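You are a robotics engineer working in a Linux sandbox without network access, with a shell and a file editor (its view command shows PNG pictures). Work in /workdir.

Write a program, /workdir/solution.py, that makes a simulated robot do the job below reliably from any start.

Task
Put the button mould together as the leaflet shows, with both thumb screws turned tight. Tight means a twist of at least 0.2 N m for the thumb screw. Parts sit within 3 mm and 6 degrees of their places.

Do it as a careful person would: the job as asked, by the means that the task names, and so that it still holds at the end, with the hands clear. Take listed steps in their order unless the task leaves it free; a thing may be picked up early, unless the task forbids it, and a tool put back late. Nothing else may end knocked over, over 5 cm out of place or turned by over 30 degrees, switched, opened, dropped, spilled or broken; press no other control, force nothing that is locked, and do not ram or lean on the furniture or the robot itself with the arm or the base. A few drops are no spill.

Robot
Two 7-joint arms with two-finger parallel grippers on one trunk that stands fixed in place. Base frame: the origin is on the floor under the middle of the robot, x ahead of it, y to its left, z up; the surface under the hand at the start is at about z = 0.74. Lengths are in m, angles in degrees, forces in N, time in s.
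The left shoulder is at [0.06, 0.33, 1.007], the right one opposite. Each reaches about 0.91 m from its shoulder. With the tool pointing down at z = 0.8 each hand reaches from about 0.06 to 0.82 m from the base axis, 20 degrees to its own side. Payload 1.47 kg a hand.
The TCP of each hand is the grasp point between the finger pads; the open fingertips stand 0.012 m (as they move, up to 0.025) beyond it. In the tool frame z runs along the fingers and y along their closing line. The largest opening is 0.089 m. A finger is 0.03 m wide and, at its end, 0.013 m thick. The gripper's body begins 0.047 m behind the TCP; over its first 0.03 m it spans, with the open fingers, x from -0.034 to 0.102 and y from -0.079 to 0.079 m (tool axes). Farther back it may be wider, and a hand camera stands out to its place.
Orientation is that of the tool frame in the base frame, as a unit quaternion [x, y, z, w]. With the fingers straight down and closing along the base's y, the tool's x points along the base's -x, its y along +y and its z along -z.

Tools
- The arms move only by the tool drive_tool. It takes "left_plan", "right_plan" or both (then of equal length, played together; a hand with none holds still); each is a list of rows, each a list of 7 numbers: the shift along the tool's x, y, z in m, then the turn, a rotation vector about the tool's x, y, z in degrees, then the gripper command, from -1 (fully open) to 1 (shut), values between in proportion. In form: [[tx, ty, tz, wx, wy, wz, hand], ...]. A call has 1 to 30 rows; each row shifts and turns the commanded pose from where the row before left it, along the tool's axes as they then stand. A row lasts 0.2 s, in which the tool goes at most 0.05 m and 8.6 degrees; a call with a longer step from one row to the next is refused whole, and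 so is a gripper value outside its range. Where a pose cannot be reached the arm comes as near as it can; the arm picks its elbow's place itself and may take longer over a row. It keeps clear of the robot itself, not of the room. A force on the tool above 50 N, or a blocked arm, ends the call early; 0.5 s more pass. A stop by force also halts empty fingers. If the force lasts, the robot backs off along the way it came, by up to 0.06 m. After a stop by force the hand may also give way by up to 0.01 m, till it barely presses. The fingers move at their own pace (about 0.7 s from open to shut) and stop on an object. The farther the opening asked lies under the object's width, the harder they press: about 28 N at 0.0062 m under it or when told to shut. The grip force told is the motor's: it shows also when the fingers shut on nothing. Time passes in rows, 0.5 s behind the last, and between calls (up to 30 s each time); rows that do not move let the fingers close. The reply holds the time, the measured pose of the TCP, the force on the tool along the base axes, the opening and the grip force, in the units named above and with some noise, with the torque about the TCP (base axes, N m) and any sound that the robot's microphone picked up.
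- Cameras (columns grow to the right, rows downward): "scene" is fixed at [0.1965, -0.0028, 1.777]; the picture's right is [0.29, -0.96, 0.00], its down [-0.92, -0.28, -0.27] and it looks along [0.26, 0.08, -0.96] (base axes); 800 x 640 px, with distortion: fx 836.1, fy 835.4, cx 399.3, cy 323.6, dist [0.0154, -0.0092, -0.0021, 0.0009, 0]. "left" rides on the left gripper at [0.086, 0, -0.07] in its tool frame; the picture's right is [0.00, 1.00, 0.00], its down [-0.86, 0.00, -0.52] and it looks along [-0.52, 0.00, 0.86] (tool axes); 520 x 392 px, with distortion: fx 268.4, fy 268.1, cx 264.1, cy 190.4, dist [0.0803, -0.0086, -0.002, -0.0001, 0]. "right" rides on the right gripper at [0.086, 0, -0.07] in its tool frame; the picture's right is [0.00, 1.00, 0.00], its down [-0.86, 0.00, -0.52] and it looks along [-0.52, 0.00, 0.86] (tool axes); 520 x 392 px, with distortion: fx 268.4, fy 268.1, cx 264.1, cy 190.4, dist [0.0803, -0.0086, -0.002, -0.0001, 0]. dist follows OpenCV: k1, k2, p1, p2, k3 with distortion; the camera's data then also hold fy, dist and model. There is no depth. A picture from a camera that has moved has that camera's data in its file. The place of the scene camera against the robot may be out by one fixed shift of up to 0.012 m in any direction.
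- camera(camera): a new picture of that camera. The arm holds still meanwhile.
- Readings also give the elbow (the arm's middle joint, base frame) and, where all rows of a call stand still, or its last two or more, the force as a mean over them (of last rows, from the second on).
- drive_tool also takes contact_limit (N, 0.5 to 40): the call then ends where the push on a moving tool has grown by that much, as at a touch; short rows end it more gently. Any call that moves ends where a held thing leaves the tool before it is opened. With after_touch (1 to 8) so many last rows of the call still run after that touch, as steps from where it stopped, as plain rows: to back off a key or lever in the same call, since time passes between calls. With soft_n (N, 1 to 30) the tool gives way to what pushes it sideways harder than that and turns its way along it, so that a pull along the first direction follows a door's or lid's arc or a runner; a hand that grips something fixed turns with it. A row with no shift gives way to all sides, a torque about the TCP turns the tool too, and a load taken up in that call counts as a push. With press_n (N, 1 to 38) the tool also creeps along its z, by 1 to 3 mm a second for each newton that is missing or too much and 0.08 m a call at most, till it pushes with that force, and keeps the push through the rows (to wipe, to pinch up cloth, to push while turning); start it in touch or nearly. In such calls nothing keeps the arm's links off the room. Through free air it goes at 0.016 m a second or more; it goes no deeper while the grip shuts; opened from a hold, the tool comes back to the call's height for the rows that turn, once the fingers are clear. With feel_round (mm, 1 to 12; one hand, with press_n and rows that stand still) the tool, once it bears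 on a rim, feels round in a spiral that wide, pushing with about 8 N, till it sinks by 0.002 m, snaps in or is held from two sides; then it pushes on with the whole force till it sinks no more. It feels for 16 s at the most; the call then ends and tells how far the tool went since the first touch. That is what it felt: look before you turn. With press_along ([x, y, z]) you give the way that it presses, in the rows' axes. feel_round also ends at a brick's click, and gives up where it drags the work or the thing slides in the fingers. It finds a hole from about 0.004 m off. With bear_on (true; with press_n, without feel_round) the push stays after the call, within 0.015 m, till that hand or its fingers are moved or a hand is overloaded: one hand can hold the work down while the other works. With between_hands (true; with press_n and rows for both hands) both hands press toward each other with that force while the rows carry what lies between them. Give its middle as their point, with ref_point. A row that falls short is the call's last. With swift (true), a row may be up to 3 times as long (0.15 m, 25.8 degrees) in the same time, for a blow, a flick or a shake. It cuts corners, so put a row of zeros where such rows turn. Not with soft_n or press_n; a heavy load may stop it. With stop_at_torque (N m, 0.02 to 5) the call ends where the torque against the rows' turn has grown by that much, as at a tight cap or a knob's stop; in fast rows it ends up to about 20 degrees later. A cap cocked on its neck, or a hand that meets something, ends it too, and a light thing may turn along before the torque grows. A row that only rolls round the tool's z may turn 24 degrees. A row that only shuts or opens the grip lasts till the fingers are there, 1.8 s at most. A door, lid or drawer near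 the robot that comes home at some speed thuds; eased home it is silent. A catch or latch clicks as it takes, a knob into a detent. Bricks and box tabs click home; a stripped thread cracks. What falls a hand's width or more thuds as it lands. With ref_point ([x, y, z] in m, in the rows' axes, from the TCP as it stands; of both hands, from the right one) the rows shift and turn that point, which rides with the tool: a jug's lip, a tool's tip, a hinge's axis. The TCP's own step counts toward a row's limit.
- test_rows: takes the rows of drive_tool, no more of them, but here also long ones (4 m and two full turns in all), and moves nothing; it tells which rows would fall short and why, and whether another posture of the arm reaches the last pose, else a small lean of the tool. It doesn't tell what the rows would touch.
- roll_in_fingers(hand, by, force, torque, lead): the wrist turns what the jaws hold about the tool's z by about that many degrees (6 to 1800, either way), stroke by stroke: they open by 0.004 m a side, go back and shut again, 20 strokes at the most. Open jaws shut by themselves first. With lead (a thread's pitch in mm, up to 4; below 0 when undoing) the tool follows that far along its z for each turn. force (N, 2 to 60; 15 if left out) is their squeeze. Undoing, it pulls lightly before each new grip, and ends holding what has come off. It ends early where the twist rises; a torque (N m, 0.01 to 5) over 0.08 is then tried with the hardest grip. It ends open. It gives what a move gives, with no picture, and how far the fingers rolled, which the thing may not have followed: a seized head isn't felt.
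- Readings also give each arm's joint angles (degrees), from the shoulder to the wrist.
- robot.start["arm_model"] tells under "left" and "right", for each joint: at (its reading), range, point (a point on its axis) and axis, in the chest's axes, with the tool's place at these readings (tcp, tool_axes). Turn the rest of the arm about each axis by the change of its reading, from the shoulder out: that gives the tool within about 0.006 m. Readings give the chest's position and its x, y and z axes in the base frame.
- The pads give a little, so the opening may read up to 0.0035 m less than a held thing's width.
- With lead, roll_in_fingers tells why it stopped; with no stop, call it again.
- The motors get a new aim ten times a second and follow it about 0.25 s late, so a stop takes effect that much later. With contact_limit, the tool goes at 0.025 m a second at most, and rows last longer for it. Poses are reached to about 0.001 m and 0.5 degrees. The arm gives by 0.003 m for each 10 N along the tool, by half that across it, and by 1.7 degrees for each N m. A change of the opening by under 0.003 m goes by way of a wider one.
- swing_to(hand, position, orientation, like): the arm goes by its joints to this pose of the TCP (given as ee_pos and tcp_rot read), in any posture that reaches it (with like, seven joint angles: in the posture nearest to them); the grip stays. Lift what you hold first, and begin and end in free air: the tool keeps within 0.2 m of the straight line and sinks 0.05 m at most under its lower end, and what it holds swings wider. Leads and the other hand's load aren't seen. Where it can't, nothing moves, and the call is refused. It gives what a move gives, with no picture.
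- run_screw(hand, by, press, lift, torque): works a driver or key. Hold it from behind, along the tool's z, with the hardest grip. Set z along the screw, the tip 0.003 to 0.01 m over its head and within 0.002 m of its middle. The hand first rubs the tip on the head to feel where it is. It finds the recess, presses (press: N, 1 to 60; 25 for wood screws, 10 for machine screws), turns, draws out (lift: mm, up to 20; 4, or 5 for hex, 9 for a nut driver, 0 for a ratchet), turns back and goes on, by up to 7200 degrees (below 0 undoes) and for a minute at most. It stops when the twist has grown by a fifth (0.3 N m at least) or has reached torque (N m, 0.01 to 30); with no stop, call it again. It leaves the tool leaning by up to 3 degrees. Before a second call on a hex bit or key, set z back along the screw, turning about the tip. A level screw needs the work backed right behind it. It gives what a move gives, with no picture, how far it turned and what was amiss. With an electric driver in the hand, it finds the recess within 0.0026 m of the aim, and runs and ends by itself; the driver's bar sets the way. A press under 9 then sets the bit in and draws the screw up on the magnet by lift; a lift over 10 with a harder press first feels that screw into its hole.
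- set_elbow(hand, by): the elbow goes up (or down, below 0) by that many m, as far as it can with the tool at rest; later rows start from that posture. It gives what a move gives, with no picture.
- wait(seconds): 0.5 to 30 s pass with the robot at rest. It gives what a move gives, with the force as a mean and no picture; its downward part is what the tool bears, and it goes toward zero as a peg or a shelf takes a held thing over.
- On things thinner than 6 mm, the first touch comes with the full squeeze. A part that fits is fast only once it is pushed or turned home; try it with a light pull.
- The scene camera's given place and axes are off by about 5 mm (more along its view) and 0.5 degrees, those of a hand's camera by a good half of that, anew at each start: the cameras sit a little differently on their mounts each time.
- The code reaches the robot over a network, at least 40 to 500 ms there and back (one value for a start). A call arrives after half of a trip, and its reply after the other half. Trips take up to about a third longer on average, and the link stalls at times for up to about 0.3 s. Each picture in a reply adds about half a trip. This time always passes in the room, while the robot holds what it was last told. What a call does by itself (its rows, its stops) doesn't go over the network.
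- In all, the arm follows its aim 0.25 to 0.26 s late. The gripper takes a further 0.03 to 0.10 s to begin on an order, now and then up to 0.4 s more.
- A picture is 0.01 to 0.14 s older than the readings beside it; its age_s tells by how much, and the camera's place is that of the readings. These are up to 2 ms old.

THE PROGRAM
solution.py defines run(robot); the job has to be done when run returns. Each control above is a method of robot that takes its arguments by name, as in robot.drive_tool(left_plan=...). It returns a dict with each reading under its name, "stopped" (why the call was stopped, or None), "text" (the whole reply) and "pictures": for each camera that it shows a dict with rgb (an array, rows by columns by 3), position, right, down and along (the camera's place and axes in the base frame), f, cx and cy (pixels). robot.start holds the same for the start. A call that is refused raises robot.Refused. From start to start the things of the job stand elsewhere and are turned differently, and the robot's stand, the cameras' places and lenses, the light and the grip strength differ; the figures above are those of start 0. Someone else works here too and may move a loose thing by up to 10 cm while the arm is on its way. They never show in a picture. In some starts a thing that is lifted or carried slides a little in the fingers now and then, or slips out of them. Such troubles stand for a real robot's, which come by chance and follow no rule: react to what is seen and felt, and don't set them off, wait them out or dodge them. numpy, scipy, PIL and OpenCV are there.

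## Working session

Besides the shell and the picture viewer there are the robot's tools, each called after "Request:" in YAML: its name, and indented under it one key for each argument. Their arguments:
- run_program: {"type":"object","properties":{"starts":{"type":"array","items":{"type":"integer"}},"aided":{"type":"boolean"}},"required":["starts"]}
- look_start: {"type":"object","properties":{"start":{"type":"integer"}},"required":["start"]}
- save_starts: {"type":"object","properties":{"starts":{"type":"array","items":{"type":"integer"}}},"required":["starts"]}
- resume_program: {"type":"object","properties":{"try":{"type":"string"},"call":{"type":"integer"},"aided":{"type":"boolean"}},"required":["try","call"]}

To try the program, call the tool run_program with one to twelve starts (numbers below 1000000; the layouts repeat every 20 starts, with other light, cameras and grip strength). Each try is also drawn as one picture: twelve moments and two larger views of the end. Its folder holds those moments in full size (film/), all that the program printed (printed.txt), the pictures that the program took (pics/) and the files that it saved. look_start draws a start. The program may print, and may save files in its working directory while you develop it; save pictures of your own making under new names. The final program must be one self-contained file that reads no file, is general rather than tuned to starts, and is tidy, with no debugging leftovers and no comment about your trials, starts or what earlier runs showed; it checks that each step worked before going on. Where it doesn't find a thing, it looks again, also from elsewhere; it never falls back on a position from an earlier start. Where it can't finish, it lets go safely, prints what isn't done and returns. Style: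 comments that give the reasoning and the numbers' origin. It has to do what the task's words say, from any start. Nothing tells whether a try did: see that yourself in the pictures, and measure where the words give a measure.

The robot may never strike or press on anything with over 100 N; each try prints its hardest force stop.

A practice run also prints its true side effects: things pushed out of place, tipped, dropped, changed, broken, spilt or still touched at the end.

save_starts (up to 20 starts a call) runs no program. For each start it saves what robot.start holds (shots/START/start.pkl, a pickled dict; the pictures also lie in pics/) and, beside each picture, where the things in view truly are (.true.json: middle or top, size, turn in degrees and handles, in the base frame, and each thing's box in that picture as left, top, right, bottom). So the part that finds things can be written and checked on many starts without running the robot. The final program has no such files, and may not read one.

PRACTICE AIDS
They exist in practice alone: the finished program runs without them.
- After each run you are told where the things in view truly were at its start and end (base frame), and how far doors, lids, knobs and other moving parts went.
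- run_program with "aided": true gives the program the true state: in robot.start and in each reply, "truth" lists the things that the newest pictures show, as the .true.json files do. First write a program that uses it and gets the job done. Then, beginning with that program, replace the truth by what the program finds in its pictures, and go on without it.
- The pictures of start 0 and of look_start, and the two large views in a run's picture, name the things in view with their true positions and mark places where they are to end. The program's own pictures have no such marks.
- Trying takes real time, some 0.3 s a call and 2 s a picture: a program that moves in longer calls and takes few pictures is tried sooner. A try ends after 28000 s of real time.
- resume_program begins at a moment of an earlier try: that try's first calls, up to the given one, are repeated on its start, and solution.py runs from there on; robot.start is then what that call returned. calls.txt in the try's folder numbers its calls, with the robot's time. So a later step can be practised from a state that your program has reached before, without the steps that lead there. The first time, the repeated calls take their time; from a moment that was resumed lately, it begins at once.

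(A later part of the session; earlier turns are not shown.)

```bash
cd /workdir; cp tmp/solution_v1.py solution.py; cat src/a_base.py src/b_things.py src/c_arm.py
```

```text
"""Assembles the button mould in the leaflet's order.

The base is fixed to the bench (step 1). Into it go the four cores (2), the locating pin (3) and
the four pillars (4); the springs go over the pillars (5), the stripper plate over all (6), and
the two thumb screws are turned tight (7).

Both hand cameras are first calibrated on the base's holes. Every part is then found in pictures,
gripped in a way that suits both its place and its seat, felt into the seat and checked there.
Lengths are in m, forces in N; poses are 4 x 4 matrices in the robot's base frame.
"""
import re
from copy import copy
from dataclasses import dataclass, field, replace
from itertools import product

import cv2
import numpy as np
from scipy.ndimage import binary_erosion, gaussian_filter, gaussian_filter1d
from scipy.optimize import least_squares
from scipy.spatial import cKDTree
from scipy.spatial.transform import Rotation

Y, Z = np.eye(3)[1:]
NOTHING = np.zeros((0, 3))      # an empty cloud of points
BENCH = 0.74                    # the bench top, from the robot's data
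SAFE = BENCH + 0.125            # what travels stays above this; the finished mould is 0.12 high


class Trouble(Exception):
    """A step did not work out; the text says what was seen or felt."""


# ---------------------------------------------------------------- poses

def unit(v):
    return v / np.linalg.norm(v, axis=-1, keepdims=True)


def shift(v):
    pose = np.eye(4)
    pose[:3, 3] = v
    return pose


def turn(axis, degrees):
    pose = np.eye(4)
    pose[:3, :3] = Rotation.from_rotvec(np.radians(degrees) * axis).as_matrix()
    return pose


def nudge(six):
    """The pose given by a shift and a rotation vector in radians."""
    pose = shift(six[:3])
    pose[:3, :3] = Rotation.from_rotvec(six[3:]).as_matrix()
    return pose


def carry(pose, points):
    """Points given in a pose's frame (or in each of a stack of poses), in the outer frame."""
    return points @ np.swapaxes(pose[..., :3, :3], -1, -2) + pose[..., None, :3, 3]


def along(foot, axis):
    """The pose of a round thing: z is its axis, and y lies level."""
    level = np.cross(Z, axis)
    level = unit(level) if np.linalg.norm(level) > 1e-6 else Y
    pose = shift(foot)
    pose[:3, :3] = np.column_stack([np.cross(level, axis), level, axis])
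    return pose


def lean_of(pose):
    """Degrees between a pose's z and the vertical."""
    return np.degrees(np.arccos(np.clip(pose[2, 2], -1, 1)))


def apart(a, b):
    """The level distance between two points."""
    return np.hypot(a[0] - b[0], a[1] - b[1])


inverse = np.linalg.inv
DOWN = turn(Y, 180)             # fingers straight down, closing along y


# ---------------------------------------------------------------- the things
# Sizes were measured in calibrated close-up pictures.

@dataclass(frozen=True)
class Kind:
    """A round part. Heights count along its axis from the end that goes in first."""
    name: str
    count: int
    cue: str                    # its colour, see View.colour_cues
    profile: tuple              # (height, radius) from foot to top
    rims: tuple                 # the heights of the rims that show in its outline, its top face last
    seat: float                 # the height of its foot over the base's face when it is home
    tips: float                 # how far down the fingertips come when it stands
    pinch: float = field(compare=False)     # where it is pinched when it lies
    width: float = field(compare=False)     # its diameter where it is gripped

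    @property
    def length(self):
        return self.profile[-1][0]

    @property
    def face(self):
        return self.rims[-1]

    def radius(self, height):
        return np.interp(height, *np.transpose(self.profile))

    def grips(self):
        """The same kind of part with each grip that it offers when it lies, the usual one first."""
        yield self
        for height in SPARE_PINCHES[self]:      # the 30 mm wide pads close on the widest ring
            yield replace(self, pinch=height, width=2 * self.radius(height + np.linspace(-.015, .015)).max())
        yield replace(self, pinch=self.length / 2, width=self.length)       # end to end


CORE = Kind("core", 4, "copper",
            ((0, .0113), (.0007, .012), (.02, .012), (.0201, .0135), (.053, .0135), (.062, .0115),
             (.0621, .002), (.067, .002)), (.0007, .0201, .053, .062), -.02, .029, .038, .027)
PIN = Kind("locating pin", 1, "copper", ((0, .0044), (.0007, .005), (.059, .005), (.062, .0035)),
           (.0007, .059, .062), -.02, .046, .048, .01)
PILLAR = Kind("pillar", 4, "pale", ((0, .0054), (.0007, .006), (.069, .006), (.076, .0037)),
              (.0007, .069, .076), -.02, .04, .052, .012)
SPRING = Kind("spring", 4, "blue",
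              ((0, .0075), (.001, .0095), (.0025, .0104), (.0195, .0104), (.021, .0095), (.022, .0075)),
              (.0025, .0195), 0., .006, .011, .021)
SCREW = Kind("thumb screw", 2, "black",
             ((0, .0033), (.001, .0038), (.038, .0038), (.0381, .007), (.066, .007), (.0661, .0137),
              (.08, .0137)), (.001, .0381, .0661, .08), -.008, .066, .073, .028)
KINDS = (CORE, PIN, PILLAR, SPRING, SCREW)
# Where there is no room at its usual pinch, a lying part is first moved by another place.
SPARE_PINCHES = {CORE: (.055, .004), PIN: (.022, .061, .001), PILLAR: (.026, .074, .001), SPRING: (.002, .02),
                 SCREW: (.047, .015)}
GROOVES = (.0585, .0635)        # the heights of the two dark rings near a pillar's top
PITCH = .00125                  # of an M8 thread
THREAD_ENTRY = -.001            # the height of a screw's foot when it is stood in its hole


@dataclass(frozen=True, eq=False)
class Block:
    """A flat thing with holes. Its pose is the middle of its top face, y along its length."""
    name: str
    half: tuple                 # half its width and length
    top: float                  # the face's height over the bench
    holes: tuple                # (x, y, radius)
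    width: float = 0.           # the thickness of its lifting eye


CORE_HOLES = tuple(product((-.024, .024), (-.031, .031)))
PILLAR_HOLES = tuple(product((-.04, .04), (-.066, .066)))
SCREW_HOLES = ((0, -.066), (0, .066))
PIN_HOLES = ((-.044, 0),)
SEATS = {CORE: CORE_HOLES, PIN: PIN_HOLES, PILLAR: PILLAR_HOLES, SPRING: PILLAR_HOLES,
         SCREW: SCREW_HOLES}
RACK_PLACES = tuple((-.028, .047 * k) for k in (-1.5, -.5, .5, 1.5))


def mould_holes(*radii):
    groups = (CORE_HOLES, PILLAR_HOLES, SCREW_HOLES, PIN_HOLES)
    return tuple((x, y, radius) for group, radius in zip(groups, radii) for x, y in group)


BASE = Block("base", (.06, .085), .04, mould_holes(.0121, .00615, .004, .00515))
PLATE = Block("stripper plate", (.056, .082), .022, mould_holes(.014, .0065, .00455, .00575), .008)
RACK = Block("pillar rack", (.052, .095), .018, tuple((.028, y, .0125) for _, y in RACK_PLACES))
STAND = Block("pin block", (.02, .07), .04, ((0, -.05, .005), (0, .05, .005)))
EYE_TOP = .037                  # the lifting eye's top over the plate's face
PLATE_THICKNESS = .008
PLATE_SEAT = SPRING.length + PLATE_THICKNESS    # the plate's face over the base's, when home
LEAFLET_HALF, LEAFLET_HEIGHT, LEAFLET_LEAN = .215, .28, 28  # it leans back by that many degrees


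@dataclass(eq=False)
class Part:
    kind: Kind
    pose: np.ndarray            # at its foot, z along its axis
    score: float = 1.           # how well the picture agreed with it

    def at(self, height):
        return self.pose[:3, 3] + height * self.pose[:3, 2]

    @property
    def middle(self):
        return self.at(self.kind.length / 2)

    @property
    def reversed(self):
        """Its pose if it lay the other way round."""
        return along(self.at(self.kind.length), -self.pose[:3, 2])

    @property
    def stands(self):
        return lean_of(self.pose) < 25


def rings(kind, count, step=None):
    """Rings of points round a part, as an array of heights by angles by 3."""
    heights = np.array(kind.profile)[:, 0]
    if step:
        heights = np.union1d(heights, np.arange(0, kind.length, step))
    angles = np.linspace(0, 2 * np.pi, count, endpoint=False)
    circle = np.column_stack([np.cos(angles), np.sin(angles), 0 * angles])
    return kind.radius(heights)[:, None, None] * circle + heights[:, None, None] * Z


def box_points(low, high, step):
    """Points on the top and the sides of a box."""
    ticks = [np.linspace(a, b, int((b - a) / step) + 2) for a, b in zip(low, high)]
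    grid = np.stack(np.meshgrid(*ticks), -1).reshape(-1, 3)
    return grid[(np.isclose(grid[:, :2], low[:2]) | np.isclose(grid[:, :2], high[:2])).any(1)
                | np.isclose(grid[:, 2], high[2])]


# The H-shaped rest on which the plate comes, in the plate's frame.
REST = np.vstack([box_points((-x, y0, -PLATE.top), (x, y1, -PLATE_THICKNESS), .005)
                  for x, y0, y1 in ((.066, -.056, -.046), (.066, .046, .056), (.005, -.046, .046))])
EYE = box_points((-.014, -.004, 0), (.014, .004, EYE_TOP), .005)


def skin(thing):
    """Points on a thing's surface in its own frame, dense enough to stop a finger."""
    if isinstance(thing, Kind):
        return np.vstack([rings(thing, 16, .004).reshape(-1, 3), thing.length * Z])
    x, y = thing.half
    points = box_points((-x, -y, -thing.top), (x, y, 0), .005)
    if thing is BASE:           # its wider foot and the hose nipples at the back
        return np.vstack([points, box_points((-x - .003, -y - .016, -.04), (x + .003, y + .016, -.02), .005),
                          *(box_points((x, side - .005, -.03), (x + .027, side + .005, -.008), .005)
                            for side in (-.05, .05))])
    if thing is PLATE:
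        return np.vstack([points, EYE])
    return points


# ---------------------------------------------------------------- the arms

WIDEST = 0.089                  # the largest opening
PAD = 0.015                     # half a finger's width


def tip_of(opening):
    """How far the fingertips stand beyond the TCP: they swing on 55 mm links (12 to 25 mm)."""
    return np.sqrt(.055 ** 2 - (opening / 2 - .009) ** 2) - .03


def hand_boxes(narrow, wide):
    """Boxes (low corner, high corner) in the tool frame that hold the hand at these openings."""
    tip, inner, outer = max(tip_of(narrow), tip_of(wide)), narrow / 2, wide / 2
    boxes = [((-.034, -.05, -.15), (.034, .05, -.047)),             # body
             ((.034, -.016, -.115), (.115, .016, -.06))]            # camera and its stalk
    for thick, start, end in ((.007, .012, 0), (.013, .052, .012), (.035, .11, .052)):
        boxes.append(((-PAD, inner, tip - start), (PAD, outer + thick, tip - end)))
        boxes.append(((-PAD, -outer - thick, tip - start), (PAD, -inner, tip - end)))
    return np.array(boxes)


def corners_of(boxes):
    return np.array([corner for box in boxes for corner in product(*box.T)])


class Arm:
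    """One arm: its model, its latest readings and its simple moves."""

    # Joint 3 is held at each of these while the rest is solved; that spans the elbow's freedom.
    ELBOW_TURNS = np.radians([-90, -60, -40, -25, -12, 0, 12, 25, 40, 60, 90])

    # Each joint keeps 8 degrees off its stops and within these bounds. A stretched elbow jerks; and
    # for an arm folded onto itself, swing_to picks another posture and with it an unchecked way.
    HABITS = np.array([(-180, -80, -180, 45, -120, -35, -180), (180, 90, 180, 169, 120, 125, 180)])

    def __init__(self, robot, readings, side):
        self.robot, self.readings, self.side = robot, readings, side
        self.outward = 1 if side == "left" else -1          # the arms mirror each other
        model = robot.start["arm_model"][side]
        chest = shift(robot.start["chest position"])
        chest[:3, :3] = np.transpose(robot.start["chest axes"])
        self.zero = np.radians(model["at"])
        self.limits = np.radians(np.clip(np.add(model["range"], (8, -8)), *self.HABITS[..., None]))
        self.points = carry(chest, np.array(model["point"]))
        self.axes = unit(np.array(model["axis"]) @ chest[:3, :3].T)
        tool = shift(model["tcp"])
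        tool[:3, :3] = Rotation.from_matrix(np.transpose(model["tool_axes"])).as_matrix()
        self.tool = chest @ tool
        picture = robot.start["pictures"][side]
        camera = shift(picture["position"])
        camera[:3, :3] = Rotation.from_matrix(
            np.transpose([picture[axis] for axis in ("right", "down", "along")])).as_matrix()
        self.camera = inverse(self.pose) @ camera       # its given place in the tool frame
        self.mount = np.zeros(6)        # where it truly sits against that
        self.aim = WIDEST               # the opening asked for
        self.resting = self.joints      # the posture in which it waits while the other arm works
        self.load = NOTHING             # the outline of what it holds, in the tool frame
        self.tried = []                 # the postures from which it has reached down in this step

    # -- readings

    def read(self, name):
        return np.array(self.readings[f"{self.side}_{name}"], float)

    @property
    def pose(self):
        pose = shift(self.read("ee_pos"))
        pose[:3, :3] = Rotation.from_quat(self.read("tcp_rot")).as_matrix()
        return pose

    @property
    def joints(self):
        return np.radians(self.read("joint angles"))

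    @property
    def opening(self):
        return float(self.read("opening"))

    # -- model; each takes a stack of postures

    def forward(self, joints):
        """The tool's poses, and a point on each joint's axis with its direction."""
        spin, slide = np.tile(np.eye(3), (len(joints), 1, 1)), np.zeros((len(joints), 3))
        points, axes = [], []
        for point, axis, angle in zip(self.points, self.axes, (joints - self.zero).T):
            points.append(spin @ point + slide)
            axes.append(spin @ axis)
            spin = spin @ Rotation.from_rotvec(angle[:, None] * axis).as_matrix()
            slide = points[-1] - spin @ point
        moved = np.tile(np.eye(4), (len(joints), 1, 1))
        moved[:, :3, :3], moved[:, :3, 3] = spin, slide
        return moved @ self.tool, np.stack(points, 1), np.stack(axes, 1)

    def follow(self, joints, goals, rounds, free=np.ones(7)):
        """Least joint steps toward the goals, as drive_tool takes them; and which got there."""
        for _ in range(rounds):
            poses, points, axes = self.forward(joints)
            twist = Rotation.from_matrix(goals[:, :3, :3] @ np.swapaxes(poses[:, :3, :3], 1, 2))
            error = np.hstack([goals[:, :3, 3] - poses[:, :3, 3], twist.as_rotvec()])
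            effect = np.dstack([np.cross(axes, poses[:, None, :3, 3] - points), axes]) * free[:, None]
            square = np.swapaxes(effect, 1, 2) @ effect + 1e-5 * np.eye(6)
            step = (effect @ np.linalg.solve(square, error[..., None]))[..., 0]
            joints = joints + step / np.maximum(1, abs(step).max(1, keepdims=True) / .4)
        return joints, abs(error).max(1) < 5e-4

    def postures(self, goals):
        """For each goal one posture per elbow turn, as one stack; and which reach their goal."""
        goals = np.repeat(goals, len(self.ELBOW_TURNS), 0)
        wrist = goals[:, :3, 3] - .25 * goals[:, :3, 2] - self.points[0]
        joints = np.tile(np.radians([0., 0, 0, 120, 0, 60, 0]), (len(goals), 1))
        joints[:, 2] = np.resize(self.ELBOW_TURNS, len(goals))
        joints[:, 0] = -self.outward * np.arctan2(wrist[:, 1], wrist[:, 0]) - joints[:, 2]
        poses, _, axes = self.forward(joints)
        joints[:, 6] = np.arctan2((np.cross(poses[:, :3, 1], goals[:, :3, 1]) * axes[:, 6]).sum(1),
                                  (poses[:, :3, 1] * goals[:, :3, 1]).sum(1))
        joints, reached = self.follow(joints, goals, 14, np.array([1., 1, 0, 1, 1, 1, 1]))
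        return (joints + np.pi) % (2 * np.pi) - np.pi, reached

    def within_limits(self, joints):
        return ((joints > self.limits[:, 0]) & (joints < self.limits[:, 1])).all(1)

    def balls(self, joints):
        """Balls that cover the arm from the elbow to the gripper's body: centres and radii.

        Their places were fitted to the arm's outline in pictures. The elbow's housing and the
        forearm's bow both stand out to the arm's own side.
        """
        poses, points, axes = self.forward(joints)
        elbow, wrist = points[:, 3], points[:, 5]
        hinge, bow = self.outward * axes[:, 3], self.outward * axes[:, 5]
        back = axes[:, 4] * np.sign(((elbow - wrist) * axes[:, 4]).sum(1, keepdims=True))
        balls = [(elbow, .05), (elbow + .07 * hinge, .05), (wrist + .3 * back + .045 * hinge, .052),
                 (wrist + .24 * back, .05), (wrist + .18 * back, .048),
                 (wrist + .13 * back + .03 * bow, .04), (wrist + .07 * back + .065 * bow, .036),
                 (wrist + .06 * bow, .046), (wrist, .046), (wrist - .04 * bow, .046)]
        balls += [(poses[:, :3, 3] - k * poses[:, :3, 2], .046) for k in (.28, .24, .2, .16)]
        return np.stack([centre for centre, _ in balls], 1), np.array([r for _, r in balls])

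    # -- moves

    def call(self, control, **arguments):
        reply = getattr(self.robot, control)(**arguments)
        self.readings.update({name: value for name, value in reply.items()
                              if name.startswith(("left_", "right_"))})
        return reply

    def drive(self, steps, **options):
        rows = [[*map(float, step), 1 - 2 * self.aim / WIDEST] for step in steps]
        return self.call("drive_tool", **{f"{self.side}_plan": rows}, **options)

    def line(self, goal, pace=.03, **options):
        """A straight move, `pace` per row. Only a touch asked for may end it; tells whether one did."""
        start = self.pose
        way = goal[:3, 3] - start[:3, 3]
        twist = Rotation.from_matrix(start[:3, :3].T @ goal[:3, :3]).as_rotvec(degrees=True)
        if np.linalg.norm(twist) < .25:     # the readings' last digit is 0.11 degrees
            twist = 0 * twist
        count = int(min(30, max(np.linalg.norm(way) / pace, np.linalg.norm(twist) / 8) + 1))
        spins = start[:3, :3] @ Rotation.from_rotvec(
            np.outer(np.arange(count) / count, twist), degrees=True).as_matrix()
        stopped = self.drive([[*(way @ spin / count), *(twist / count)] for spin in spins],
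                             **options)["stopped"]
        if stopped and "contact_limit" not in options:
            raise Trouble(stopped)
        return bool(stopped)

    def rise(self, height, pace=.03, **options):
        return self.line(shift(height * Z) @ self.pose, pace, **options)

    def fingers(self, opening):
        self.aim = opening
        self.drive([np.zeros(6)])

    def holds(self, thing):
        """The pads give, so the opening may read 3.5 mm less than a held thing's width."""
        return abs(self.opening - thing.width) < .004

    def swing(self, joints, goal):
        return self.call("swing_to", hand=self.side, position=goal[:3, 3].tolist(),
                         orientation=Rotation.from_matrix(goal[:3, :3]).as_quat().tolist(),
                         like=np.degrees(joints).tolist())["stopped"]
```

```bash
cd /workdir; cat src/d_room.py src/e_plan.py src/g_find.py
```

```text
# ---------------------------------------------------------------- keeping clear

class Room:
    """What is known of the bench, and how much room a hand or an arm has there."""

    def __init__(self, arms):
        self.arms = arms
        self.blocks = {}                # the pose of each flat thing
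        self.loose, self.fitted = [], []
        self.plate_is_on = False
        self.rest = NOTHING             # points on the rest on which the plate came
        self.leaflet = None             # the middle of its lower edge, x pointing behind it
        self.front = .2                 # the bench's near edge
        # Until the wall on the left is seen: the left arm's shoulder surely has room to turn.
        self.wall = .45
        self.neighbour = -.45           # where the next workplace begins on the right

    def seat(self, kind, hole):
        return self.blocks[BASE] @ shift((*hole, kind.seat))

    def missing(self, kind):
        return kind.count - sum(part.kind is kind for part in self.loose + self.fitted)

    @property
    def window(self):
        """The corners of the part of the bench where the job's things can be."""
        return (self.front, self.neighbour), (self.front + .6, self.wall - .015)

    def shapes(self, without=None, parts=True):
        """The leaflet, the next workplace, the blocks and the fitted parts as convex clouds of points."""
        back = LEAFLET_HEIGHT * np.tan(np.radians(LEAFLET_LEAN))
        # The leaflet is placed to about 8 mm, and its printed edge must not be taken for a pillar.
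        section = ((-.015, 0), (back - .015, LEAFLET_HEIGHT), (back + .05, LEAFLET_HEIGHT), (back + .05, 0))
        shapes = [carry(self.leaflet, np.array([(x, side * LEAFLET_HALF, z)
                                                for (x, z), side in product(section, (-1, 1))]))]
        beside = product((self.front, self.front + .6), (self.neighbour, self.neighbour - .25), [BENCH])
        shapes.append(np.array([*beside]))
        shapes += [carry(pose, skin(block)) for block, pose in self.blocks.items() if block is not without]
        return shapes + [carry(part.pose, skin(part.kind)) for part in self.fitted if parts]

    def floor_at(self, points):
        """The height of the top block at each point, or else of the bench."""
        floor = np.full(points.shape[:-1], BENCH)
        for block, pose in self.blocks.items():
            over = (abs((points - pose[:3, 3]) @ pose[:3, :2]) < block.half).all(-1)
            floor = np.maximum(floor, over * pose[2, 3])
        return floor

    def cloud(self, without=None, finished=False):
        """Points on everything on the bench, now or once the mould is `finished` but for its screws."""
        blocks, parts = dict(self.blocks), self.loose + self.fitted
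        if finished:
            blocks[PLATE] = blocks[BASE] @ shift(PLATE_SEAT * Z)
            parts = [part for part in parts if part.kind is SCREW]
            parts += [Part(kind, self.seat(kind, hole))
                      for kind in (CORE, PIN, PILLAR) for hole in SEATS[kind]]
        points = [carry(pose, skin(block)) for block, pose in blocks.items() if block is not without]
        points += [carry(part.pose, skin(part.kind)) for part in parts if part is not without]
        return np.vstack([*points, self.rest])

    def hides(self, points, eye):
        """Whether other things hide more than a quarter of a thing's points from an eye."""
        cloud = self.cloud()
        others = cKDTree(cloud[cKDTree(points).query(cloud)[0] > .005])
        rays = np.linspace(points[points[:, 2] > self.floor_at(points) + .003], eye, 70)
        return (others.query(rays)[0] < .003).any(0).mean() > .25

    def free_spots(self, cloud):
        """Places on the bench with room for a hand all round, the handiest first."""
        (x0, y0), (x1, y1) = self.window
        spots = np.array([*product(np.arange(x0 + .08, x1, .02), np.arange(y0 + .1, y1, .02), [BENCH])])
        room = np.minimum(self.gap_to_walls(spots) - .04, cKDTree(cloud[:, :2]).query(spots[:, :2])[0])
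        # Both hands work best about 0.45 ahead and 0.2 to their own side.
        worth = np.minimum(room, .08) - .1 * np.hypot(spots[:, 0] - .45, abs(spots[:, 1]) - .2)
        chosen = []
        for k in np.argsort(-worth):
            if room[k] > .045 and all(apart(spots[k], spot) > .07 for spot in chosen):
                chosen.append(spots[k])
        return chosen[:5]

    def gap_to_walls(self, points):
        """The distance of points from the wall, the next workplace and the leaflet with all behind it."""
        over = points[..., 2] - BENCH - LEAFLET_HEIGHT          # nothing on the bench is taller
        gap = np.minimum(self.wall - points[..., 1], np.maximum(over, points[..., 1] - self.neighbour))
        if self.leaflet is None:        # until it is seen, it may stand anywhere well ahead
            return np.minimum(gap, np.maximum(over, .5 - points[..., 0]))
        x, y, z = np.moveaxis((points - self.leaflet[:3, 3]) @ self.leaflet[:3, :3], -1, 0)
        lean = np.radians(LEAFLET_LEAN)
        faces = [z * np.sin(lean) - x * np.cos(lean), abs(y) - LEAFLET_HALF, over]
        return np.minimum(gap, np.maximum.reduce(faces))

    def arm_gap(self, arm, joints, outline, now=False):
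        """For each posture the least room of the arm, and of `outline` in its tool frame.

        The other arm is taken as it stands `now`, or else as resting.
        """
        centres, radii = arm.balls(joints)
        hand = carry(arm.forward(joints)[0], outline)
        points = np.concatenate([centres, hand], 1)
        radii = np.concatenate([radii, np.zeros(len(outline))])
        gap = self.gap_to_walls(points)
        # The trunk's mast stands just behind the robot's middle.
        gap = np.minimum(gap, np.hypot(points[..., 0] + .05, points[..., 1]) - .1)
        for other in self.arms:
            # Each arm stands on a column that widens at the shoulder.
            x, y, z = np.moveaxis(points - other.points[0], -1, 0)
            column = np.maximum(np.hypot(x, y) - np.where(z > -.1, .1, .07), z - .06)
            first = 7 if other is arm else 0            # its own elbow belongs there
            gap[:, first:] = np.minimum(gap, column)[:, first:]
            if other is not arm:
                posture = (other.joints if now else other.resting)[None]
                theirs, sizes = other.balls(posture)
                theirs = np.vstack([theirs[0], carry(other.forward(posture)[0][0], -.05 * Z[None])])
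                spans = np.linalg.norm(points[:, :, None] - theirs, axis=-1) - np.append(sizes, .12)
                gap = np.minimum(gap, spans.min(2) - .02)
        gap[:, :centres.shape[1]] = np.minimum(gap[:, :centres.shape[1]], centres[..., 2] - SAFE + .02)
        return (gap - radii).min(1)

    def hand_gap(self, poses, boxes, cloud):
        """For each tool pose the least room between the hand and the things on the bench."""
        near = cloud[np.linalg.norm(cloud - poses[:, :3, 3].mean(0), axis=1) < .2]
        middles, halves = boxes.mean(1), np.diff(boxes, axis=1)[:, 0] / 2
        gaps = np.full(len(poses), .05)
        for k, pose in enumerate(poses):
            if len(near):
                beyond = abs(carry(inverse(pose), near)[:, None] - middles) - halves
                gaps[k] = min(.05, np.linalg.norm(np.maximum(beyond, 0), axis=2).min())
        # The bench itself is known to a fraction of a mm, so it gets 3 mm of credit.
        return np.minimum(gaps, carry(poses, corners_of(boxes))[..., 2].min(1) - BENCH + .003)

    def path_is_free(self, arm, postures):
        """Whether swings through these postures keep clear, or as clear as their ends are."""
        outline = np.vstack([corners_of(hand_boxes(arm.opening, arm.opening)), arm.load])
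        path = np.vstack([np.linspace(a, b, int(abs(b - a).max() / .07) + 2)
                          for a, b in zip(postures, postures[1:])])
        gaps = self.arm_gap(arm, path, outline, now=True)
        lowest = carry(arm.forward(path)[0], outline)[..., 2].min(1)
        return (gaps.min() > min(.012, gaps[0], gaps[-1]) - .002
                and lowest.min() > min(SAFE, lowest[0], lowest[-1]) - .008)

    def route(self, arm, goal):
        """Postures to swing through to a goal posture: straight, else by way of open air."""
        start = arm.joints
        if self.path_is_free(arm, [start, goal]):
            return [goal]
        ends = arm.forward(np.array([start, goal]))[0][:, :3, 3]
        high = max(BENCH + .25, ends[:, 2].max())
        spots = [(*ends.mean(0)[:2], high), (.45, .12 * arm.outward, high),
                 (.4, .2 * arm.outward, high + .08), (.5, 0, high + .08)]
        vias, reached = arm.postures(np.array([shift(spot) @ turn(Z, 180) @ DOWN for spot in spots]))
        vias = vias[reached & arm.within_limits(vias)]
        routes = []
        for via in vias:        # the wrist is turned on the way there, on the way on, or in between
            first, last = np.append(via[:6], start[6]), np.append(via[:6], goal[6])
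            routes += [[(first + last) / 2], [first], [last], [first, last]]
        # A slanting hand with a long load may need a way round that none of these give.
        others = (start + goal) / 2 + np.random.default_rng(0).normal(0, .3, (400, 7))
        lift = arm.forward(others)[0][:, 2, 3] - ends[:, 2].max()
        for choice in (routes, others[arm.within_limits(others) & (lift > 0) & (lift < .15), None]):
            for way in sorted(([start, *route, goal] for route in choice),
                              key=lambda way: len(way) * .5 + abs(np.diff(way, axis=0)).max(1).sum()):
                if self.path_is_free(arm, way):
                    return way[1:]
        return None

    def stances(self, arm, lows, highs, outline, start):
        """Postures at the high poses from which the arm can also go straight to the low ones.

        Gives (cost, index of the pose, posture), best first. The cost counts the joints' way
        from `start`, a low elbow, a twisted wrist and want of room; and a posture already tried
        in this step, so that a new attempt differs from the one that failed.
        """
        joints, good = arm.postures(highs)
        which = np.repeat(np.arange(len(highs)), len(arm.ELBOW_TURNS))
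        good &= arm.within_limits(joints)
        joints, which = joints[good], which[good]
        if not len(joints):
            return []
        lower, good = joints, np.ones(len(joints), bool)
        gap = self.arm_gap(arm, joints, outline)
        for share in (.5, 1):
            lower, reached = arm.follow(lower, (highs + share * (lows - highs))[which], 5)
            good &= reached & arm.within_limits(lower)
            gap = np.minimum(gap, self.arm_gap(arm, lower, outline))
        # Where joint 3 has to turn far, the shoulder is near its singularity and the elbow may go either way.
        good &= (gap > .008) & (abs(lower - joints) < (1, 1, .35, 1, 1, 1, 1)).all(1)
        _, points, axes = arm.forward(lower)
        cost = (abs(joints - start) @ (.15, .1, .15, .1, .1, .1, .12) + 3 * axes[:, 3, 2] ** 2
                + .3 * abs(lower[:, 4]) + .15 * abs(lower[:, 2]) + 60 * np.maximum(.03 - gap, 0)
                + 2 * np.maximum(np.radians(65) - lower[:, 3], 0))
        for tried in arm.tried:
            near = abs(joints - tried) < .35
            cost += .5 * near[:, :4].all(1) + near.all(1)
        return [(cost[k], which[k], joints[k]) for k in np.argsort(cost) if good[k]]


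# ---------------------------------------------------------------- choosing a grip

DEEP = .010                     # a standing part's axis crosses the pads this far from their tips
ASIDES = (0, .006, -.006, .011, -.011)      # where room is short, a part is held off the pads' middle
EVERY_WAY = np.arange(0, 360, 15)
# Angles of the tool to a lying part's axis, the best first. To hold the part upright, it leans as much.
SLANTS = (42, 30, 54, 66)
CROSSWISE = (90, 81, 99, 111, 126, 141)     # these serve only to lay it down elsewhere


@dataclass(eq=False)
class Reach:
    """One end of a carry: where the thing is, the tool's pose there and above, and the posture."""
    arm: Arm
    hold: np.ndarray            # the tool's pose in the thing's frame
    thing: np.ndarray
    high: np.ndarray
    joints: np.ndarray
    opening: float              # as wide as the neighbours allow
    crowding: float             # the share of the cost that comes from want of room round the hand
    cost: float

    @property
    def low(self):
        return self.thing @ self.hold


def standing_holds(kind):
    """Ways to hold an upright part, each with a penalty. The tool leans only to gain reach."""
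    dislike = 20 if kind is PIN else 200        # of a grip aside; the pin's seat is close to two cores
    for tilt, aside in product((0, 15, -15, 30, -30), ASIDES[:3] if kind is PIN else ASIDES):
        angle = np.radians(tilt)
        height = kind.tips + DEEP * np.cos(angle) + PAD * abs(np.sin(angle))
        yield (abs(tilt) / 10 + dislike * abs(aside), shift(height * Z) @ turn(Y, tilt) @ DOWN
               @ shift((aside, 0, DEEP - tip_of(kind.width))))


def lying_holds(kind, tilts):
    """Ways to hold a lying part with the tool at these angles to its axis, each with a penalty.

    The fingers' lowest corner stays 2 mm over the bench. The part then lies along a chord of the
    pads; the chord's middle is put at the pinch, and a short chord holds badly.
    """
    flat = Part(kind, lying_pose(kind, np.eye(4)))
    depth = min(flat.at(kind.pinch)[2] - BENCH - .002, .011)
    if kind.width == kind.length:               # for a part that has rolled against a block
        for aside, flip in product(ASIDES, (90, -90)):
            yield (200 * abs(aside), shift(kind.pinch * Z) @ turn(Y, -90) @ DOWN @ turn(Z, flip)
                   @ shift((aside, 0, depth - tip_of(kind.width))))
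        return
    pad = np.array([(x, 0, tip_of(kind.width) - z)
                    for x, z in product(np.linspace(-PAD, PAD, 61), np.linspace(0, .03, 61))])
    for tilt, flip in product(tilts, (0, 180)):
        hold = shift(kind.pinch * Z) @ turn(Y, -tilt) @ DOWN @ turn(Z, flip)
        heights = carry(flat.pose @ hold, pad)[:, 2]
        chord = pad[abs(heights - heights.min() - depth) < .0004]
        length = np.linalg.norm(np.ptp(chord, axis=0))
        yield (abs(tilt - tilts[0]) / 15 + 150 * max(0, .015 - length), hold @ shift(-chord.mean(0)))


def best_reach(room, arm, thing, poses, hold, cloud, start, margins, lift):
    """The best of these poses of a thing at which to take or leave it with this hold.

    The hand comes straight down by at least `lift`, its fingers a margin wider than the thing on
    either side. It needs 1.5 mm of room, and less than 6 mm counts against a pose.
    """
    width, lows = thing.width, poses @ hold
    shoulder = np.linalg.norm(lows[:, :3, 3] - .3 * lows[:, :3, 2] - arm.points[0], axis=1)
    poses, lows = poses[shoulder < .8], lows[shoulder < .8]
    if not len(poses):
        return None
    penalties, openings = np.full(len(lows), np.inf), np.zeros(len(lows))
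    widths = np.minimum(width + 2 * np.array(margins), WIDEST)
    for rank, opening in enumerate(widths):
        todo = penalties > .4 * rank
        if todo.any():
            boxes = hand_boxes(width, opening)
            gaps = np.min([room.hand_gap(shift(up * Z) @ lows[todo], boxes, cloud)
                           for up in (0, .03)], axis=0)
            penalty = np.where(gaps > .0015, .4 * rank + 500 * np.maximum(.006 - gaps, 0), np.inf)
            openings[todo] = np.where(penalty < penalties[todo], opening, openings[todo])
            penalties[todo] = np.minimum(penalty, penalties[todo])
    free = np.flatnonzero(penalties < np.inf)
    if not len(free):
        return None
    rise = max(lift, SAFE - poses[0, 2, 3] + .01)       # the plate hangs 8 mm under its face
    highs = shift(rise * Z) @ lows[free]
    outline = corners_of(hand_boxes(width, widths[0]))
    found = [Reach(arm, hold, poses[free[k]], highs[k], joints, openings[free[k]],
                   penalties[free[k]], cost + penalties[free[k]])
             for cost, k, joints in room.stances(arm, lows[free], highs, outline, start)]
    return min(found, key=lambda reach: reach.cost, default=None)


def spun(pose, angles=EVERY_WAY):
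    """A pose turned about its own axis: a round part looks the same in each of these."""
    return np.array([pose @ turn(Z, angle) for angle in angles])


def plan_carry(room, thing, sources, targets, holds, cloud, arm):
    """The hold that suits both ends of a carry best: a Reach for each, or None."""
    best, least = None, np.inf
    for penalty, hold in sorted(holds, key=lambda hold: hold[0]):
        if penalty + .5 > least:
            break
        take = best_reach(room, arm, thing, sources, hold, cloud, arm.joints, (.011, .007, .004), .1)
        if take is None or penalty + take.cost > least:
            continue
        leave = best_reach(room, arm, thing, targets, hold, cloud, take.joints, (.004, .0025), .1)
        if leave is not None and penalty + take.cost + leave.cost < least:
            best, least = (take, leave), penalty + take.cost + leave.cost
    return best


# ---------------------------------------------------------------- finding the things

REACHABLE = ((.1, -.62), (.98, .68))    # the corners of what both hands can reach


def steepest(views, point, count=3):
    """The views that show a point most nearly from above."""
    showing = [view for view in views if view.sees(point[None])[0]]
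    return sorted(showing, key=lambda view: -unit(view.place()[:3, 3] - point)[2])[:count]


def brightness(views, points):
    return np.mean([view.sample(view.rgb[..., 0], view.project(points)[None])[0] for view in views], 0)


def find_limits(room, views):
    """Finds the leaflet and the mat's ends: the bench's edge, the wall and the next workplace."""
    chart = Chart(views, "mat", 0, REACHABLE, .003)
    mat, xs, ys = chart.most > .5, chart.grid[:, 0, 0], chart.grid[0, :, 1]
    rows = mat.mean(1) > .2
    front = xs[rows.argmax()]
    columns = mat[(xs > front + .03) & (xs < front + .35)].mean(0) > .6
    if not (rows.any() and columns.any()):
        return False
    room.front, room.neighbour, room.wall = front, ys[columns].min(), ys[columns].max()
    chart = Chart(views, "pale", 0, room.window, .004)
    (score, pose), = chart.match(leaflet_pattern, LEAFLET_HALF + .05, range(-40, 41), 1)
    note("limits", room.front, room.neighbour, room.wall, pose[:2, 3], score)  # DEV
    room.leaflet = pose if score > .6 else None
    return score > .6


def find_block(room, views, block):
    """Puts a block into the room, if the views show it."""
    room.blocks.pop(block, None)
    chart = Chart(views, "pale", block.top, room.window, .002, room.shapes(parts=False))
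    best, most = None, .6
    for _, guess in chart.match(block_pattern(block), np.hypot(*block.half) + .012,
                                range(0, 360 if block is RACK else 180, 4), 3):
        above = steepest(views, guess[:3, 3], 1)
        if above and room.floor_at(guess[:3, 3]) == BENCH:
            # With its height left free, the fit forgives a camera that is not yet calibrated.
            pose, score = fit(above, block, guess, STAND_FREE, .008)
            if score > most and abs(pose[2, 3] - guess[2, 3]) < (.02 if block is PLATE else .012):
                best, most = shift((guess[2, 3] - pose[2, 3]) * Z) @ pose, score
    if best is None:
        return
    above = steepest(views, best[:3, 3], 2)
    if block in (BASE, PLATE):          # their ends differ only by the pin's hole, which shows dark
        (x, y), = PIN_HOLES
        hole, opposite = brightness(above[:1], carry(best, np.array([(x, y, 0), (-x, -y, 0)])))
        best = best @ turn(Z, 180 * (hole > opposite))
    room.blocks[block], _ = fit(above, block, best, SLIDE_AND_TURN, .003)
    if block is PLATE and len(room.rest):
        # It may have come off its rest. Views from afar tell its slope to 0.5 degrees, its height to 2 mm.
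        pose, score = fit(steepest(views, best[:3, 3]), block, room.blocks[block], np.eye(6), .008)
        if score > .8 and (lean_of(pose) > 2 or abs(pose[2, 3] - best[2, 3]) > .005):
            room.blocks[block] = pose


def measure(room, views, part, doubt):
    """The part as the views show it near where it is thought to be."""
    pose, score = fit(views, part.kind, part.pose, SLIDE if part.stands else SLIDE_AND_TURN, doubt,
                      room.floor_at(np.array([part.at(0), part.at(part.kind.length)])).min() + .001)
    return Part(part.kind, pose, score)


def guesses(room, views, kind, standing, window):
    """Parts that the colours suggest, standing or lying on the bench."""
    height = kind.face if standing else kind.width / 2
    hidden = [shape for shape in room.shapes() if not BENCH < shape[:, 2].max() < BENCH + height]
    chart = Chart(views, kind.cue, height, window, .002, hidden)
    if standing:
        places = chart.match(standing_pattern(kind), .024, [0], kind.count + 5)
    else:
        places = chart.match(lying_pattern(kind), kind.length / 2 + .012, range(0, 360, 8), kind.count + 5)
    places = [place for score, place in places if score > .2 and room.floor_at(place[:3, 3]) == BENCH]
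    if standing:
        return [Part(kind, shift((*place[:2, 3], BENCH))) for place in places]
    flips = (0, 45, 90, 135) if kind is SPRING else (0, 180)    # from above, a lying spring is a square
    return [Part(kind, lying_pose(kind, place @ turn(Z, flip))) for place in places for flip in flips]


def homes(room, kind):
    """The pillars come in their rack, and the pin in its block."""
    block, places = {PILLAR: (RACK, RACK_PLACES), PIN: (STAND, ((0, 0),))}.get(kind, (None, ()))
    return [Part(kind, room.blocks[block] @ shift((*place, -block.top))) for place in places
            if block in room.blocks]
```

```bash
cd /workdir; cat src/f_view.py
```

```text
# ---------------------------------------------------------------- pictures

def ramp(value, low, high):
    return np.clip((value - low) / (high - low), 0, 1)


def paint(mask, points, value):
    cv2.fillConvexPoly(mask, cv2.convexHull(np.clip(points, -4000, 4000).round().astype(np.int32)), value)


class View:
    """A hand camera's picture.

    It is placed by the hand's own readings, not by the place that comes with it: for the right
    arm the two differ by 1.5 mm, more than a hole forgives.
    """

    def __init__(self, arm, picture, other):
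        self.arm, self.tool, self.lens = arm, arm.pose, picture
        self.rgb = picture["rgb"].astype(np.float32)
        self.clear = np.ones(self.rgb.shape[:2], np.uint8)      # where no hand or arm is in the way
        knuckles = [[(-PAD, .012 * side, -.085), (PAD, .07 * side, -.045)] for side in (-1, 1)]
        for box in [*hand_boxes(arm.opening, arm.opening)[2:], *np.array(knuckles)]:
            paint(self.clear, self.project(carry(self.tool, corners_of([box]))), 0)
        self.clear[-12:] = 0                                    # the gripper's body
        cube = np.array([*product((-1, 1), repeat=3)])
        centres, radii = other.balls(other.joints[None])
        hand = [carry(other.pose, corners_of([box])) for box in hand_boxes(0, WIDEST)]
        self.clear &= 1 - self.shadow([*(centres[0, :, None] + radii[:, None, None] * cube), *hand])
        self.clear = cv2.erode(self.clear, np.ones((7, 7)))
        self.cues = self.colour_cues()

    def tone(self, thing):
        """An image in which the thing is brighter than all around it, if there is one.

        A spring's coils are full of edges and its outline is lost in its shadow, but it is bluer
        than anything else.
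        """
        if thing == SPRING:
            return 80 * np.log((self.rgb[..., 2] + 6) / (self.rgb[..., 1] + 6))
        return self.rgb[..., 0] if isinstance(thing, Block) else None

    def colour_cues(self):
        """Maps from 0 to 1 of each material.

        In logs of red and of blue over green, the mat reads (-0.72, -0.4), grey (0.05, -0.1),
        copper (0.58, -0.67), brass (0.3, -0.9) and the springs (-0.36, 0.37); the light and the
        camera move these by up to 0.1. Brightness is taken against the mat's.
        """
        red, green, blue = np.moveaxis(np.log(cv2.GaussianBlur(self.rgb, (0, 0), .7) + 6), -1, 0)
        warm, cool = red - green, blue - green
        mat = self.clear & (warm <= np.percentile(warm[self.clear > 0], 15))
        bright = green - np.median(green[mat > 0])
        plain = np.minimum(ramp(cool, .15, 0), ramp(warm - cool, .65, .45))
        return {"mat": np.minimum(ramp(warm, -.3, -.42), plain),
                "pale": np.minimum(ramp(bright, -.5, .05), ramp(warm, -.22, -.05)),
                "copper": ramp(warm - cool, .45, .75),
                "blue": ramp(cool, 0, .18),
                "black": np.minimum(plain, np.maximum(   # a screw's end faces mirror the mat
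                    np.minimum(ramp(warm, -.4, -.15), ramp(bright, .25, -.15)), ramp(bright, -.7, -1.1)))}

    def place(self, mount=None):
        return self.tool @ self.arm.camera @ nudge(self.arm.mount if mount is None else mount)

    def project(self, points, mount=None):
        """Pixels (column, row) of points in the base frame; OpenCV's lens model."""
        place = self.place(mount)
        x, y, z = np.moveaxis((points - place[:3, 3]) @ place[:3, :3], -1, 0)
        x, y = x / np.maximum(z, 1e-4), y / np.maximum(z, 1e-4)
        k1, k2, p1, p2, k3 = self.lens["dist"]
        r2 = np.minimum(x * x + y * y, 2.5)             # beyond the picture's corners it would fold
        radial = 1 + r2 * (k1 + r2 * (k2 + r2 * k3))
        xy, xx, yy = np.clip(x * y, -2, 2), np.minimum(x * x, 2), np.minimum(y * y, 2)
        return np.stack([self.lens["f"] * (x * radial + 2 * p1 * xy + p2 * (r2 + 2 * xx)) + self.lens["cx"],
                         self.lens["fy"] * (y * radial + 2 * p2 * xy + p1 * (r2 + 2 * yy)) + self.lens["cy"]],
                        -1)

    def sample(self, image, pixels):
        """An image's values at pixels in a two-dimensional array; 0 outside the picture."""
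        return cv2.remap(image.astype(np.float32), np.clip(pixels, -9, 999).astype(np.float32), None,
                         cv2.INTER_LINEAR)

    def sees(self, points):
        return self.sample(self.clear, self.project(points)[None])[0] > .99

    def shadow(self, shapes):
        """A mask of where these convex clouds of points stand in the picture."""
        mask = np.zeros_like(self.clear)
        for points in shapes:
            if (carry(inverse(self.place()), points)[:, 2] > .02).all():
                paint(mask, self.project(points), 1)
        return mask

    def span(self, point):
        return apart(self.place()[:3, 3], point)

    def past(self, shapes):
        """The same view, blind where these shapes stand."""
        view = copy(self)
        view.clear = self.clear & (1 - self.shadow(shapes))
        return view


# ---------------------------------------------------------------- finding things roughly

class Chart:
    """One cue on a level plane, put together from several views. Rows run along x, columns along y."""

    def __init__(self, views, cue, height, window, step, hidden=()):
        self.step = step
        xs, ys = (np.arange(a, b, step) for a, b in zip(*window))
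        self.grid = np.stack(np.meshgrid(xs, ys, [BENCH + height], indexing="ij"), -1)[:, :, 0]
        total, seen, self.most = np.zeros((3, len(xs), len(ys)), np.float32)
        for view in views:
            pixels = view.project(self.grid)
            # Steep views count most: in them a tall thing covers little but its own place.
            steep = unit(view.place()[:3, 3] - self.grid)[..., 2]
            weight = view.sample(view.clear > view.shadow(hidden), pixels) * (steep > .45) * steep ** 6
            values = view.sample(view.cues[cue], pixels)
            if cue == "copper":         # a flat top may glare white; the other views then decide
                weight *= view.sample(view.rgb[..., 1] < .8 * view.rgb[..., 1].max(), pixels)
            total += weight * values
            seen += weight
            self.most = np.maximum(self.most, values * (weight > 0))
        self.values = total / np.maximum(seen, 1e-6)

    def match(self, pattern, reach, angles, count):
        """The best places of a pattern, a function of x and y in its own frame: (score, pose)."""
        ticks = self.step * np.arange(-int(reach / self.step), int(reach / self.step) + 1)
        x, y = np.meshgrid(ticks, ticks, indexing="ij")
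        best, turned = np.full(self.values.shape, -9.), np.zeros(self.values.shape)
        for angle in angles:
            c, s = np.cos(np.radians(angle)), np.sin(np.radians(angle))
            score = cv2.filter2D(self.values, -1, pattern(c * x + s * y, c * y - s * x).astype(np.float32),
                                 borderType=cv2.BORDER_CONSTANT)
            turned[score > best] = angle
            best = np.maximum(best, score)
        found = []
        for _ in range(count):
            peak = np.unravel_index(best.argmax(), best.shape)
            found.append((best[peak], shift(self.grid[peak]) @ turn(Z, turned[peak])))
            best[np.linalg.norm(self.grid - self.grid[peak], axis=2) < max(.018, reach / 2)] = -9
        return found


def share(region):
    return region / max(region.sum(), 1)


def block_pattern(block):
    """Scores 1 for a pale face with dark holes and a dark margin."""
    def pattern(x, y):
        beyond = np.maximum(abs(x) - block.half[0], abs(y) - block.half[1])
        holes = np.any([np.hypot(x - a, y - b) < radius for a, b, radius in block.holes], axis=0)
        weight = min(.5, 6 * holes.sum() / (beyond < 0).sum())
        return (share((beyond < 0) & ~holes) - weight * share(holes)
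                - (1 - weight) * share((beyond > 0) & (beyond < .012)))
    return pattern


def leaflet_pattern(x, y):
    """The lowest 3 cm of the leaflet, with bare mat before and beside it."""
    sheet = (x > 0) & (x < .03) & (abs(y) < LEAFLET_HALF)
    before = (x < 0) & (x > -.02) & (abs(y) < LEAFLET_HALF)
    beside = (x > 0) & (x < .02) & (abs(y) > LEAFLET_HALF) & (abs(y) < LEAFLET_HALF + .04)
    return share(sheet) - .8 * share(before) - .2 * share(beside)


def standing_pattern(kind):
    def pattern(x, y):
        beyond = np.hypot(x, y) - kind.radius(kind.face)
        return share(beyond < 0) - .7 * share((beyond > .002) & (beyond < .008))
    return pattern


def lying_pattern(kind):
    def pattern(x, y):
        beyond = np.maximum(abs(y) - kind.radius(x + kind.length / 2), abs(x) - kind.length / 2)
        return share(beyond < 0) - share((beyond > .002) & (beyond < .008))
    return pattern


def lying_pose(kind, middle):
    """The pose of a part that lies with its middle at this place and its top toward the place's x.

    It rests on its widest ring and, if it is top-heavy like a screw, on its foot.
    """
    widest = max(kind.profile, key=lambda ring: ring[1])
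    rise = np.arctan2(widest[1] - kind.radius(.001), widest[0]) if kind == SCREW else 0
    axis = np.cos(rise) * middle[:3, 0] + np.sin(rise) * Z
    level = BENCH + widest[1] * np.cos(rise) + (kind.length / 2 - widest[0]) * np.sin(rise)
    return along(np.append(middle[:2, 3], level) - kind.length / 2 * axis, axis)


# ---------------------------------------------------------------- measuring by edges

def circle(count):
    """Points on a unit circle, and its tangents there."""
    angles = np.linspace(0, 2 * np.pi, count, endpoint=False)
    points = np.column_stack([np.cos(angles), np.sin(angles), 0 * angles])
    return points, np.cross(Z, points)


def block_outline(block, rim):
    """Points on the edges of a block's face, and tangents that have the face on their right."""
    points, tangents = [], []
    for x, y, radius in block.holes:
        ring, tangent = circle(int(12 + 1500 * radius))
        points.append((x, y, 0) + radius * ring)
        tangents.append(tangent)
    corners = np.array([(1, 1, 0), (1, -1, 0), (-1, -1, 0), (-1, 1, 0), (1, 1, 0)]) * (*block.half, 0)
    for a, b in zip(corners, corners[1:]) if rim else ():
        points.append(np.linspace(a, b, int(np.linalg.norm(b - a) / .005))[1:-1])
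        tangents.append(np.tile(unit(b - a), (len(points[-1]), 1)))
    return np.vstack(points), np.vstack(tangents)


def part_shapes(kind, pose):
    """A part as a row of convex pieces."""
    hoops = carry(pose, rings(kind, 24))
    return [np.vstack(pair) for pair in zip(hoops, hoops[1:])]


def part_outline(kind, pose, view, floor):
    """Points on a round part's outline above the floor, and tangents that have it on their right."""
    eye = carry(inverse(pose), view.place()[None, :3, 3])[0]
    heights = np.arange(.0015, kind.length - .001, .002)
    radii = kind.radius(heights)
    slopes = (kind.radius(heights + .0005) - kind.radius(heights - .0005)) / .001
    grazing = (radii + slopes * (eye[2] - heights)) / np.hypot(*eye[:2])    # cosine of the flank's angle
    flank = (abs(slopes) < .6) & (abs(grazing) < .95)
    points, tangents, faces = [], [], []
    for side in (-1, 1):
        angles = np.arctan2(eye[1], eye[0]) + side * np.arccos(grazing[flank])
        outward = np.column_stack([np.cos(angles), np.sin(angles), 0 * angles])
        points.append(radii[flank, None] * outward + heights[flank, None] * Z)
        tangents.append(slopes[flank, None] * outward + Z)
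        faces.append(np.zeros(len(angles), bool))
    for height in kind.rims:
        ring, tangent = circle(int(16 + 1800 * kind.radius(height)))
        points.append(kind.radius(height) * ring + height * Z)
        tangents.append(tangent)
        # The rim of an end that faces the camera shows all round.
        faces.append(np.full(len(ring), kind != SPRING and height == kind.face and eye[2] > height + .01))
    points, tangents, faces = map(np.concatenate, (points, tangents, faces))
    placed = carry(pose, points)
    pixels, normals = across(view, placed, tangents @ pose[:3, :3].T)
    beside = view.sample(view.shadow(part_shapes(kind, pose)), pixels + 1.6 * np.array([normals, -normals]))
    keep = (faces | (beside.min(0) < .5)) & (placed[:, 2] > floor)
    tangents[beside[0] < beside[1]] *= -1
    return points[keep], tangents[keep]


def across(view, points, tangents):
    """The pixels of points on an edge, and the unit directions across it in the picture."""
    pixels = view.project(points)
    way = unit(view.project(points + 1e-4 * tangents) - pixels + 1e-9)
    return pixels, np.column_stack([-way[:, 1], way[:, 0]])


def edges_near(view, pixels, normals, reach, tone):
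    """How far along each normal the strongest edge lies, to a fraction of a pixel; and if one does.

    The tone must grow along the normal; without one, any change of colour counts.
    """
    steps = np.arange(-reach - 2, reach + 2.01, .25)
    image = view.rgb if tone is None else tone
    lines = view.sample(image, pixels[:, None] + steps[:, None] * normals[:, None])
    slopes = 4 * gaussian_filter1d(lines, 3, axis=1, order=1)[:, 7:-7]
    if tone is None:
        slopes, lines = np.linalg.norm(slopes, axis=2) / np.sqrt(3), lines.mean(2)
    steps = steps[7:-7]
    before, middle, after = slopes[:, :-2], slopes[:, 1:-1], slopes[:, 2:]
    peaks = np.where((middle >= before) & (middle > after), middle, 0)
    pick = np.arange(len(pixels)), (peaks * np.exp(-.7 * (steps[1:-1] / reach) ** 2)).argmax(1)
    bend = np.minimum(before[pick] - 2 * middle[pick] + after[pick], -1e-6)
    offsets = steps[1:-1][pick[1]] + .25 * np.clip(.5 * (before[pick] - after[pick]) / bend, -1, 1)
    return offsets, peaks[pick] > 1.2 + .02 * abs(lines).mean(1)      # the grain stays under this


SLIDE, SLIDE_AND_TURN, STAND_FREE = np.eye(6)[:2], np.eye(6)[[0, 1, 5]], np.eye(6)[[0, 1, 2, 5]]


def fit(views, thing, pose, freedoms, doubt, floor=0., calibrate=False):
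    """Moves a thing's pose until its edges lie on those in the pictures.

    `freedoms` are rows of shifts and turns in the base's axes, and `doubt` is how far off the
    pose may be. With `calibrate`, the camera's place on the hand is fitted too. Gives the pose and
    the share of its edges that were found within a pixel.
    """
    flat, arm = isinstance(thing, Block), views[0].arm
    middle = shift(pose[:3, 3] + (0 if flat else thing.length / 2 * pose[:3, 2]))
    count, first = len(freedoms), pose

    def moved(x):
        return middle @ nudge(x[:count] @ freedoms) @ inverse(middle) @ first

    def marks(pose, doubt):
        for view in views:
            points, tangents = (block_outline(thing, not calibrate) if flat
                                else part_outline(thing, pose, view, floor))
            seen = view.sees(carry(pose, points)) if len(points) else []
            if np.sum(seen) > 8:
                pixels, normals = across(view, carry(pose, points[seen]), tangents[seen] @ pose[:3, :3].T)
                reach = max(1.5, doubt * view.lens["f"] / np.linalg.norm(view.place()[:3, 3] - middle[:3, 3]))
                tone = view.tone(thing)
                offsets, found = edges_near(view, pixels, normals, reach, tone)
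                if tone is not None and found.any():    # a bright thing blooms by up to a pixel all round
                    offsets -= np.clip(np.median(offsets[found]), -1, 1)
                yield view, points[seen], pixels + offsets[:, None] * normals, normals, found, offsets, reach

    def misfit(x, marked):
        errors = [((view.project(carry(moved(x), points), x[count:] if calibrate else None) - edges)
                   * normals).sum(1)[found] / max(.3, reach / 4)
                  for view, points, edges, normals, found, _, reach in marked]
        return np.concatenate([*errors, x / .01])       # what the edges leave open stays as it was

    x = np.zeros(count + 6 * calibrate)
    if calibrate:
        x[count:] = arm.mount
    for share_of_doubt in (1, .6, .35, .2, .1):
        x = least_squares(misfit, x, args=([*marks(moved(x), doubt * share_of_doubt)],), loss="cauchy",
                          x_scale=1e-3, max_nfev=12).x
        if calibrate:
            arm.mount = x[count:]
    hits = [found & (abs(offsets) < 1) for *_, found, offsets, _ in marks(moved(x), 0)]
    return moved(x), np.concatenate(hits).mean() if hits else 0.
```

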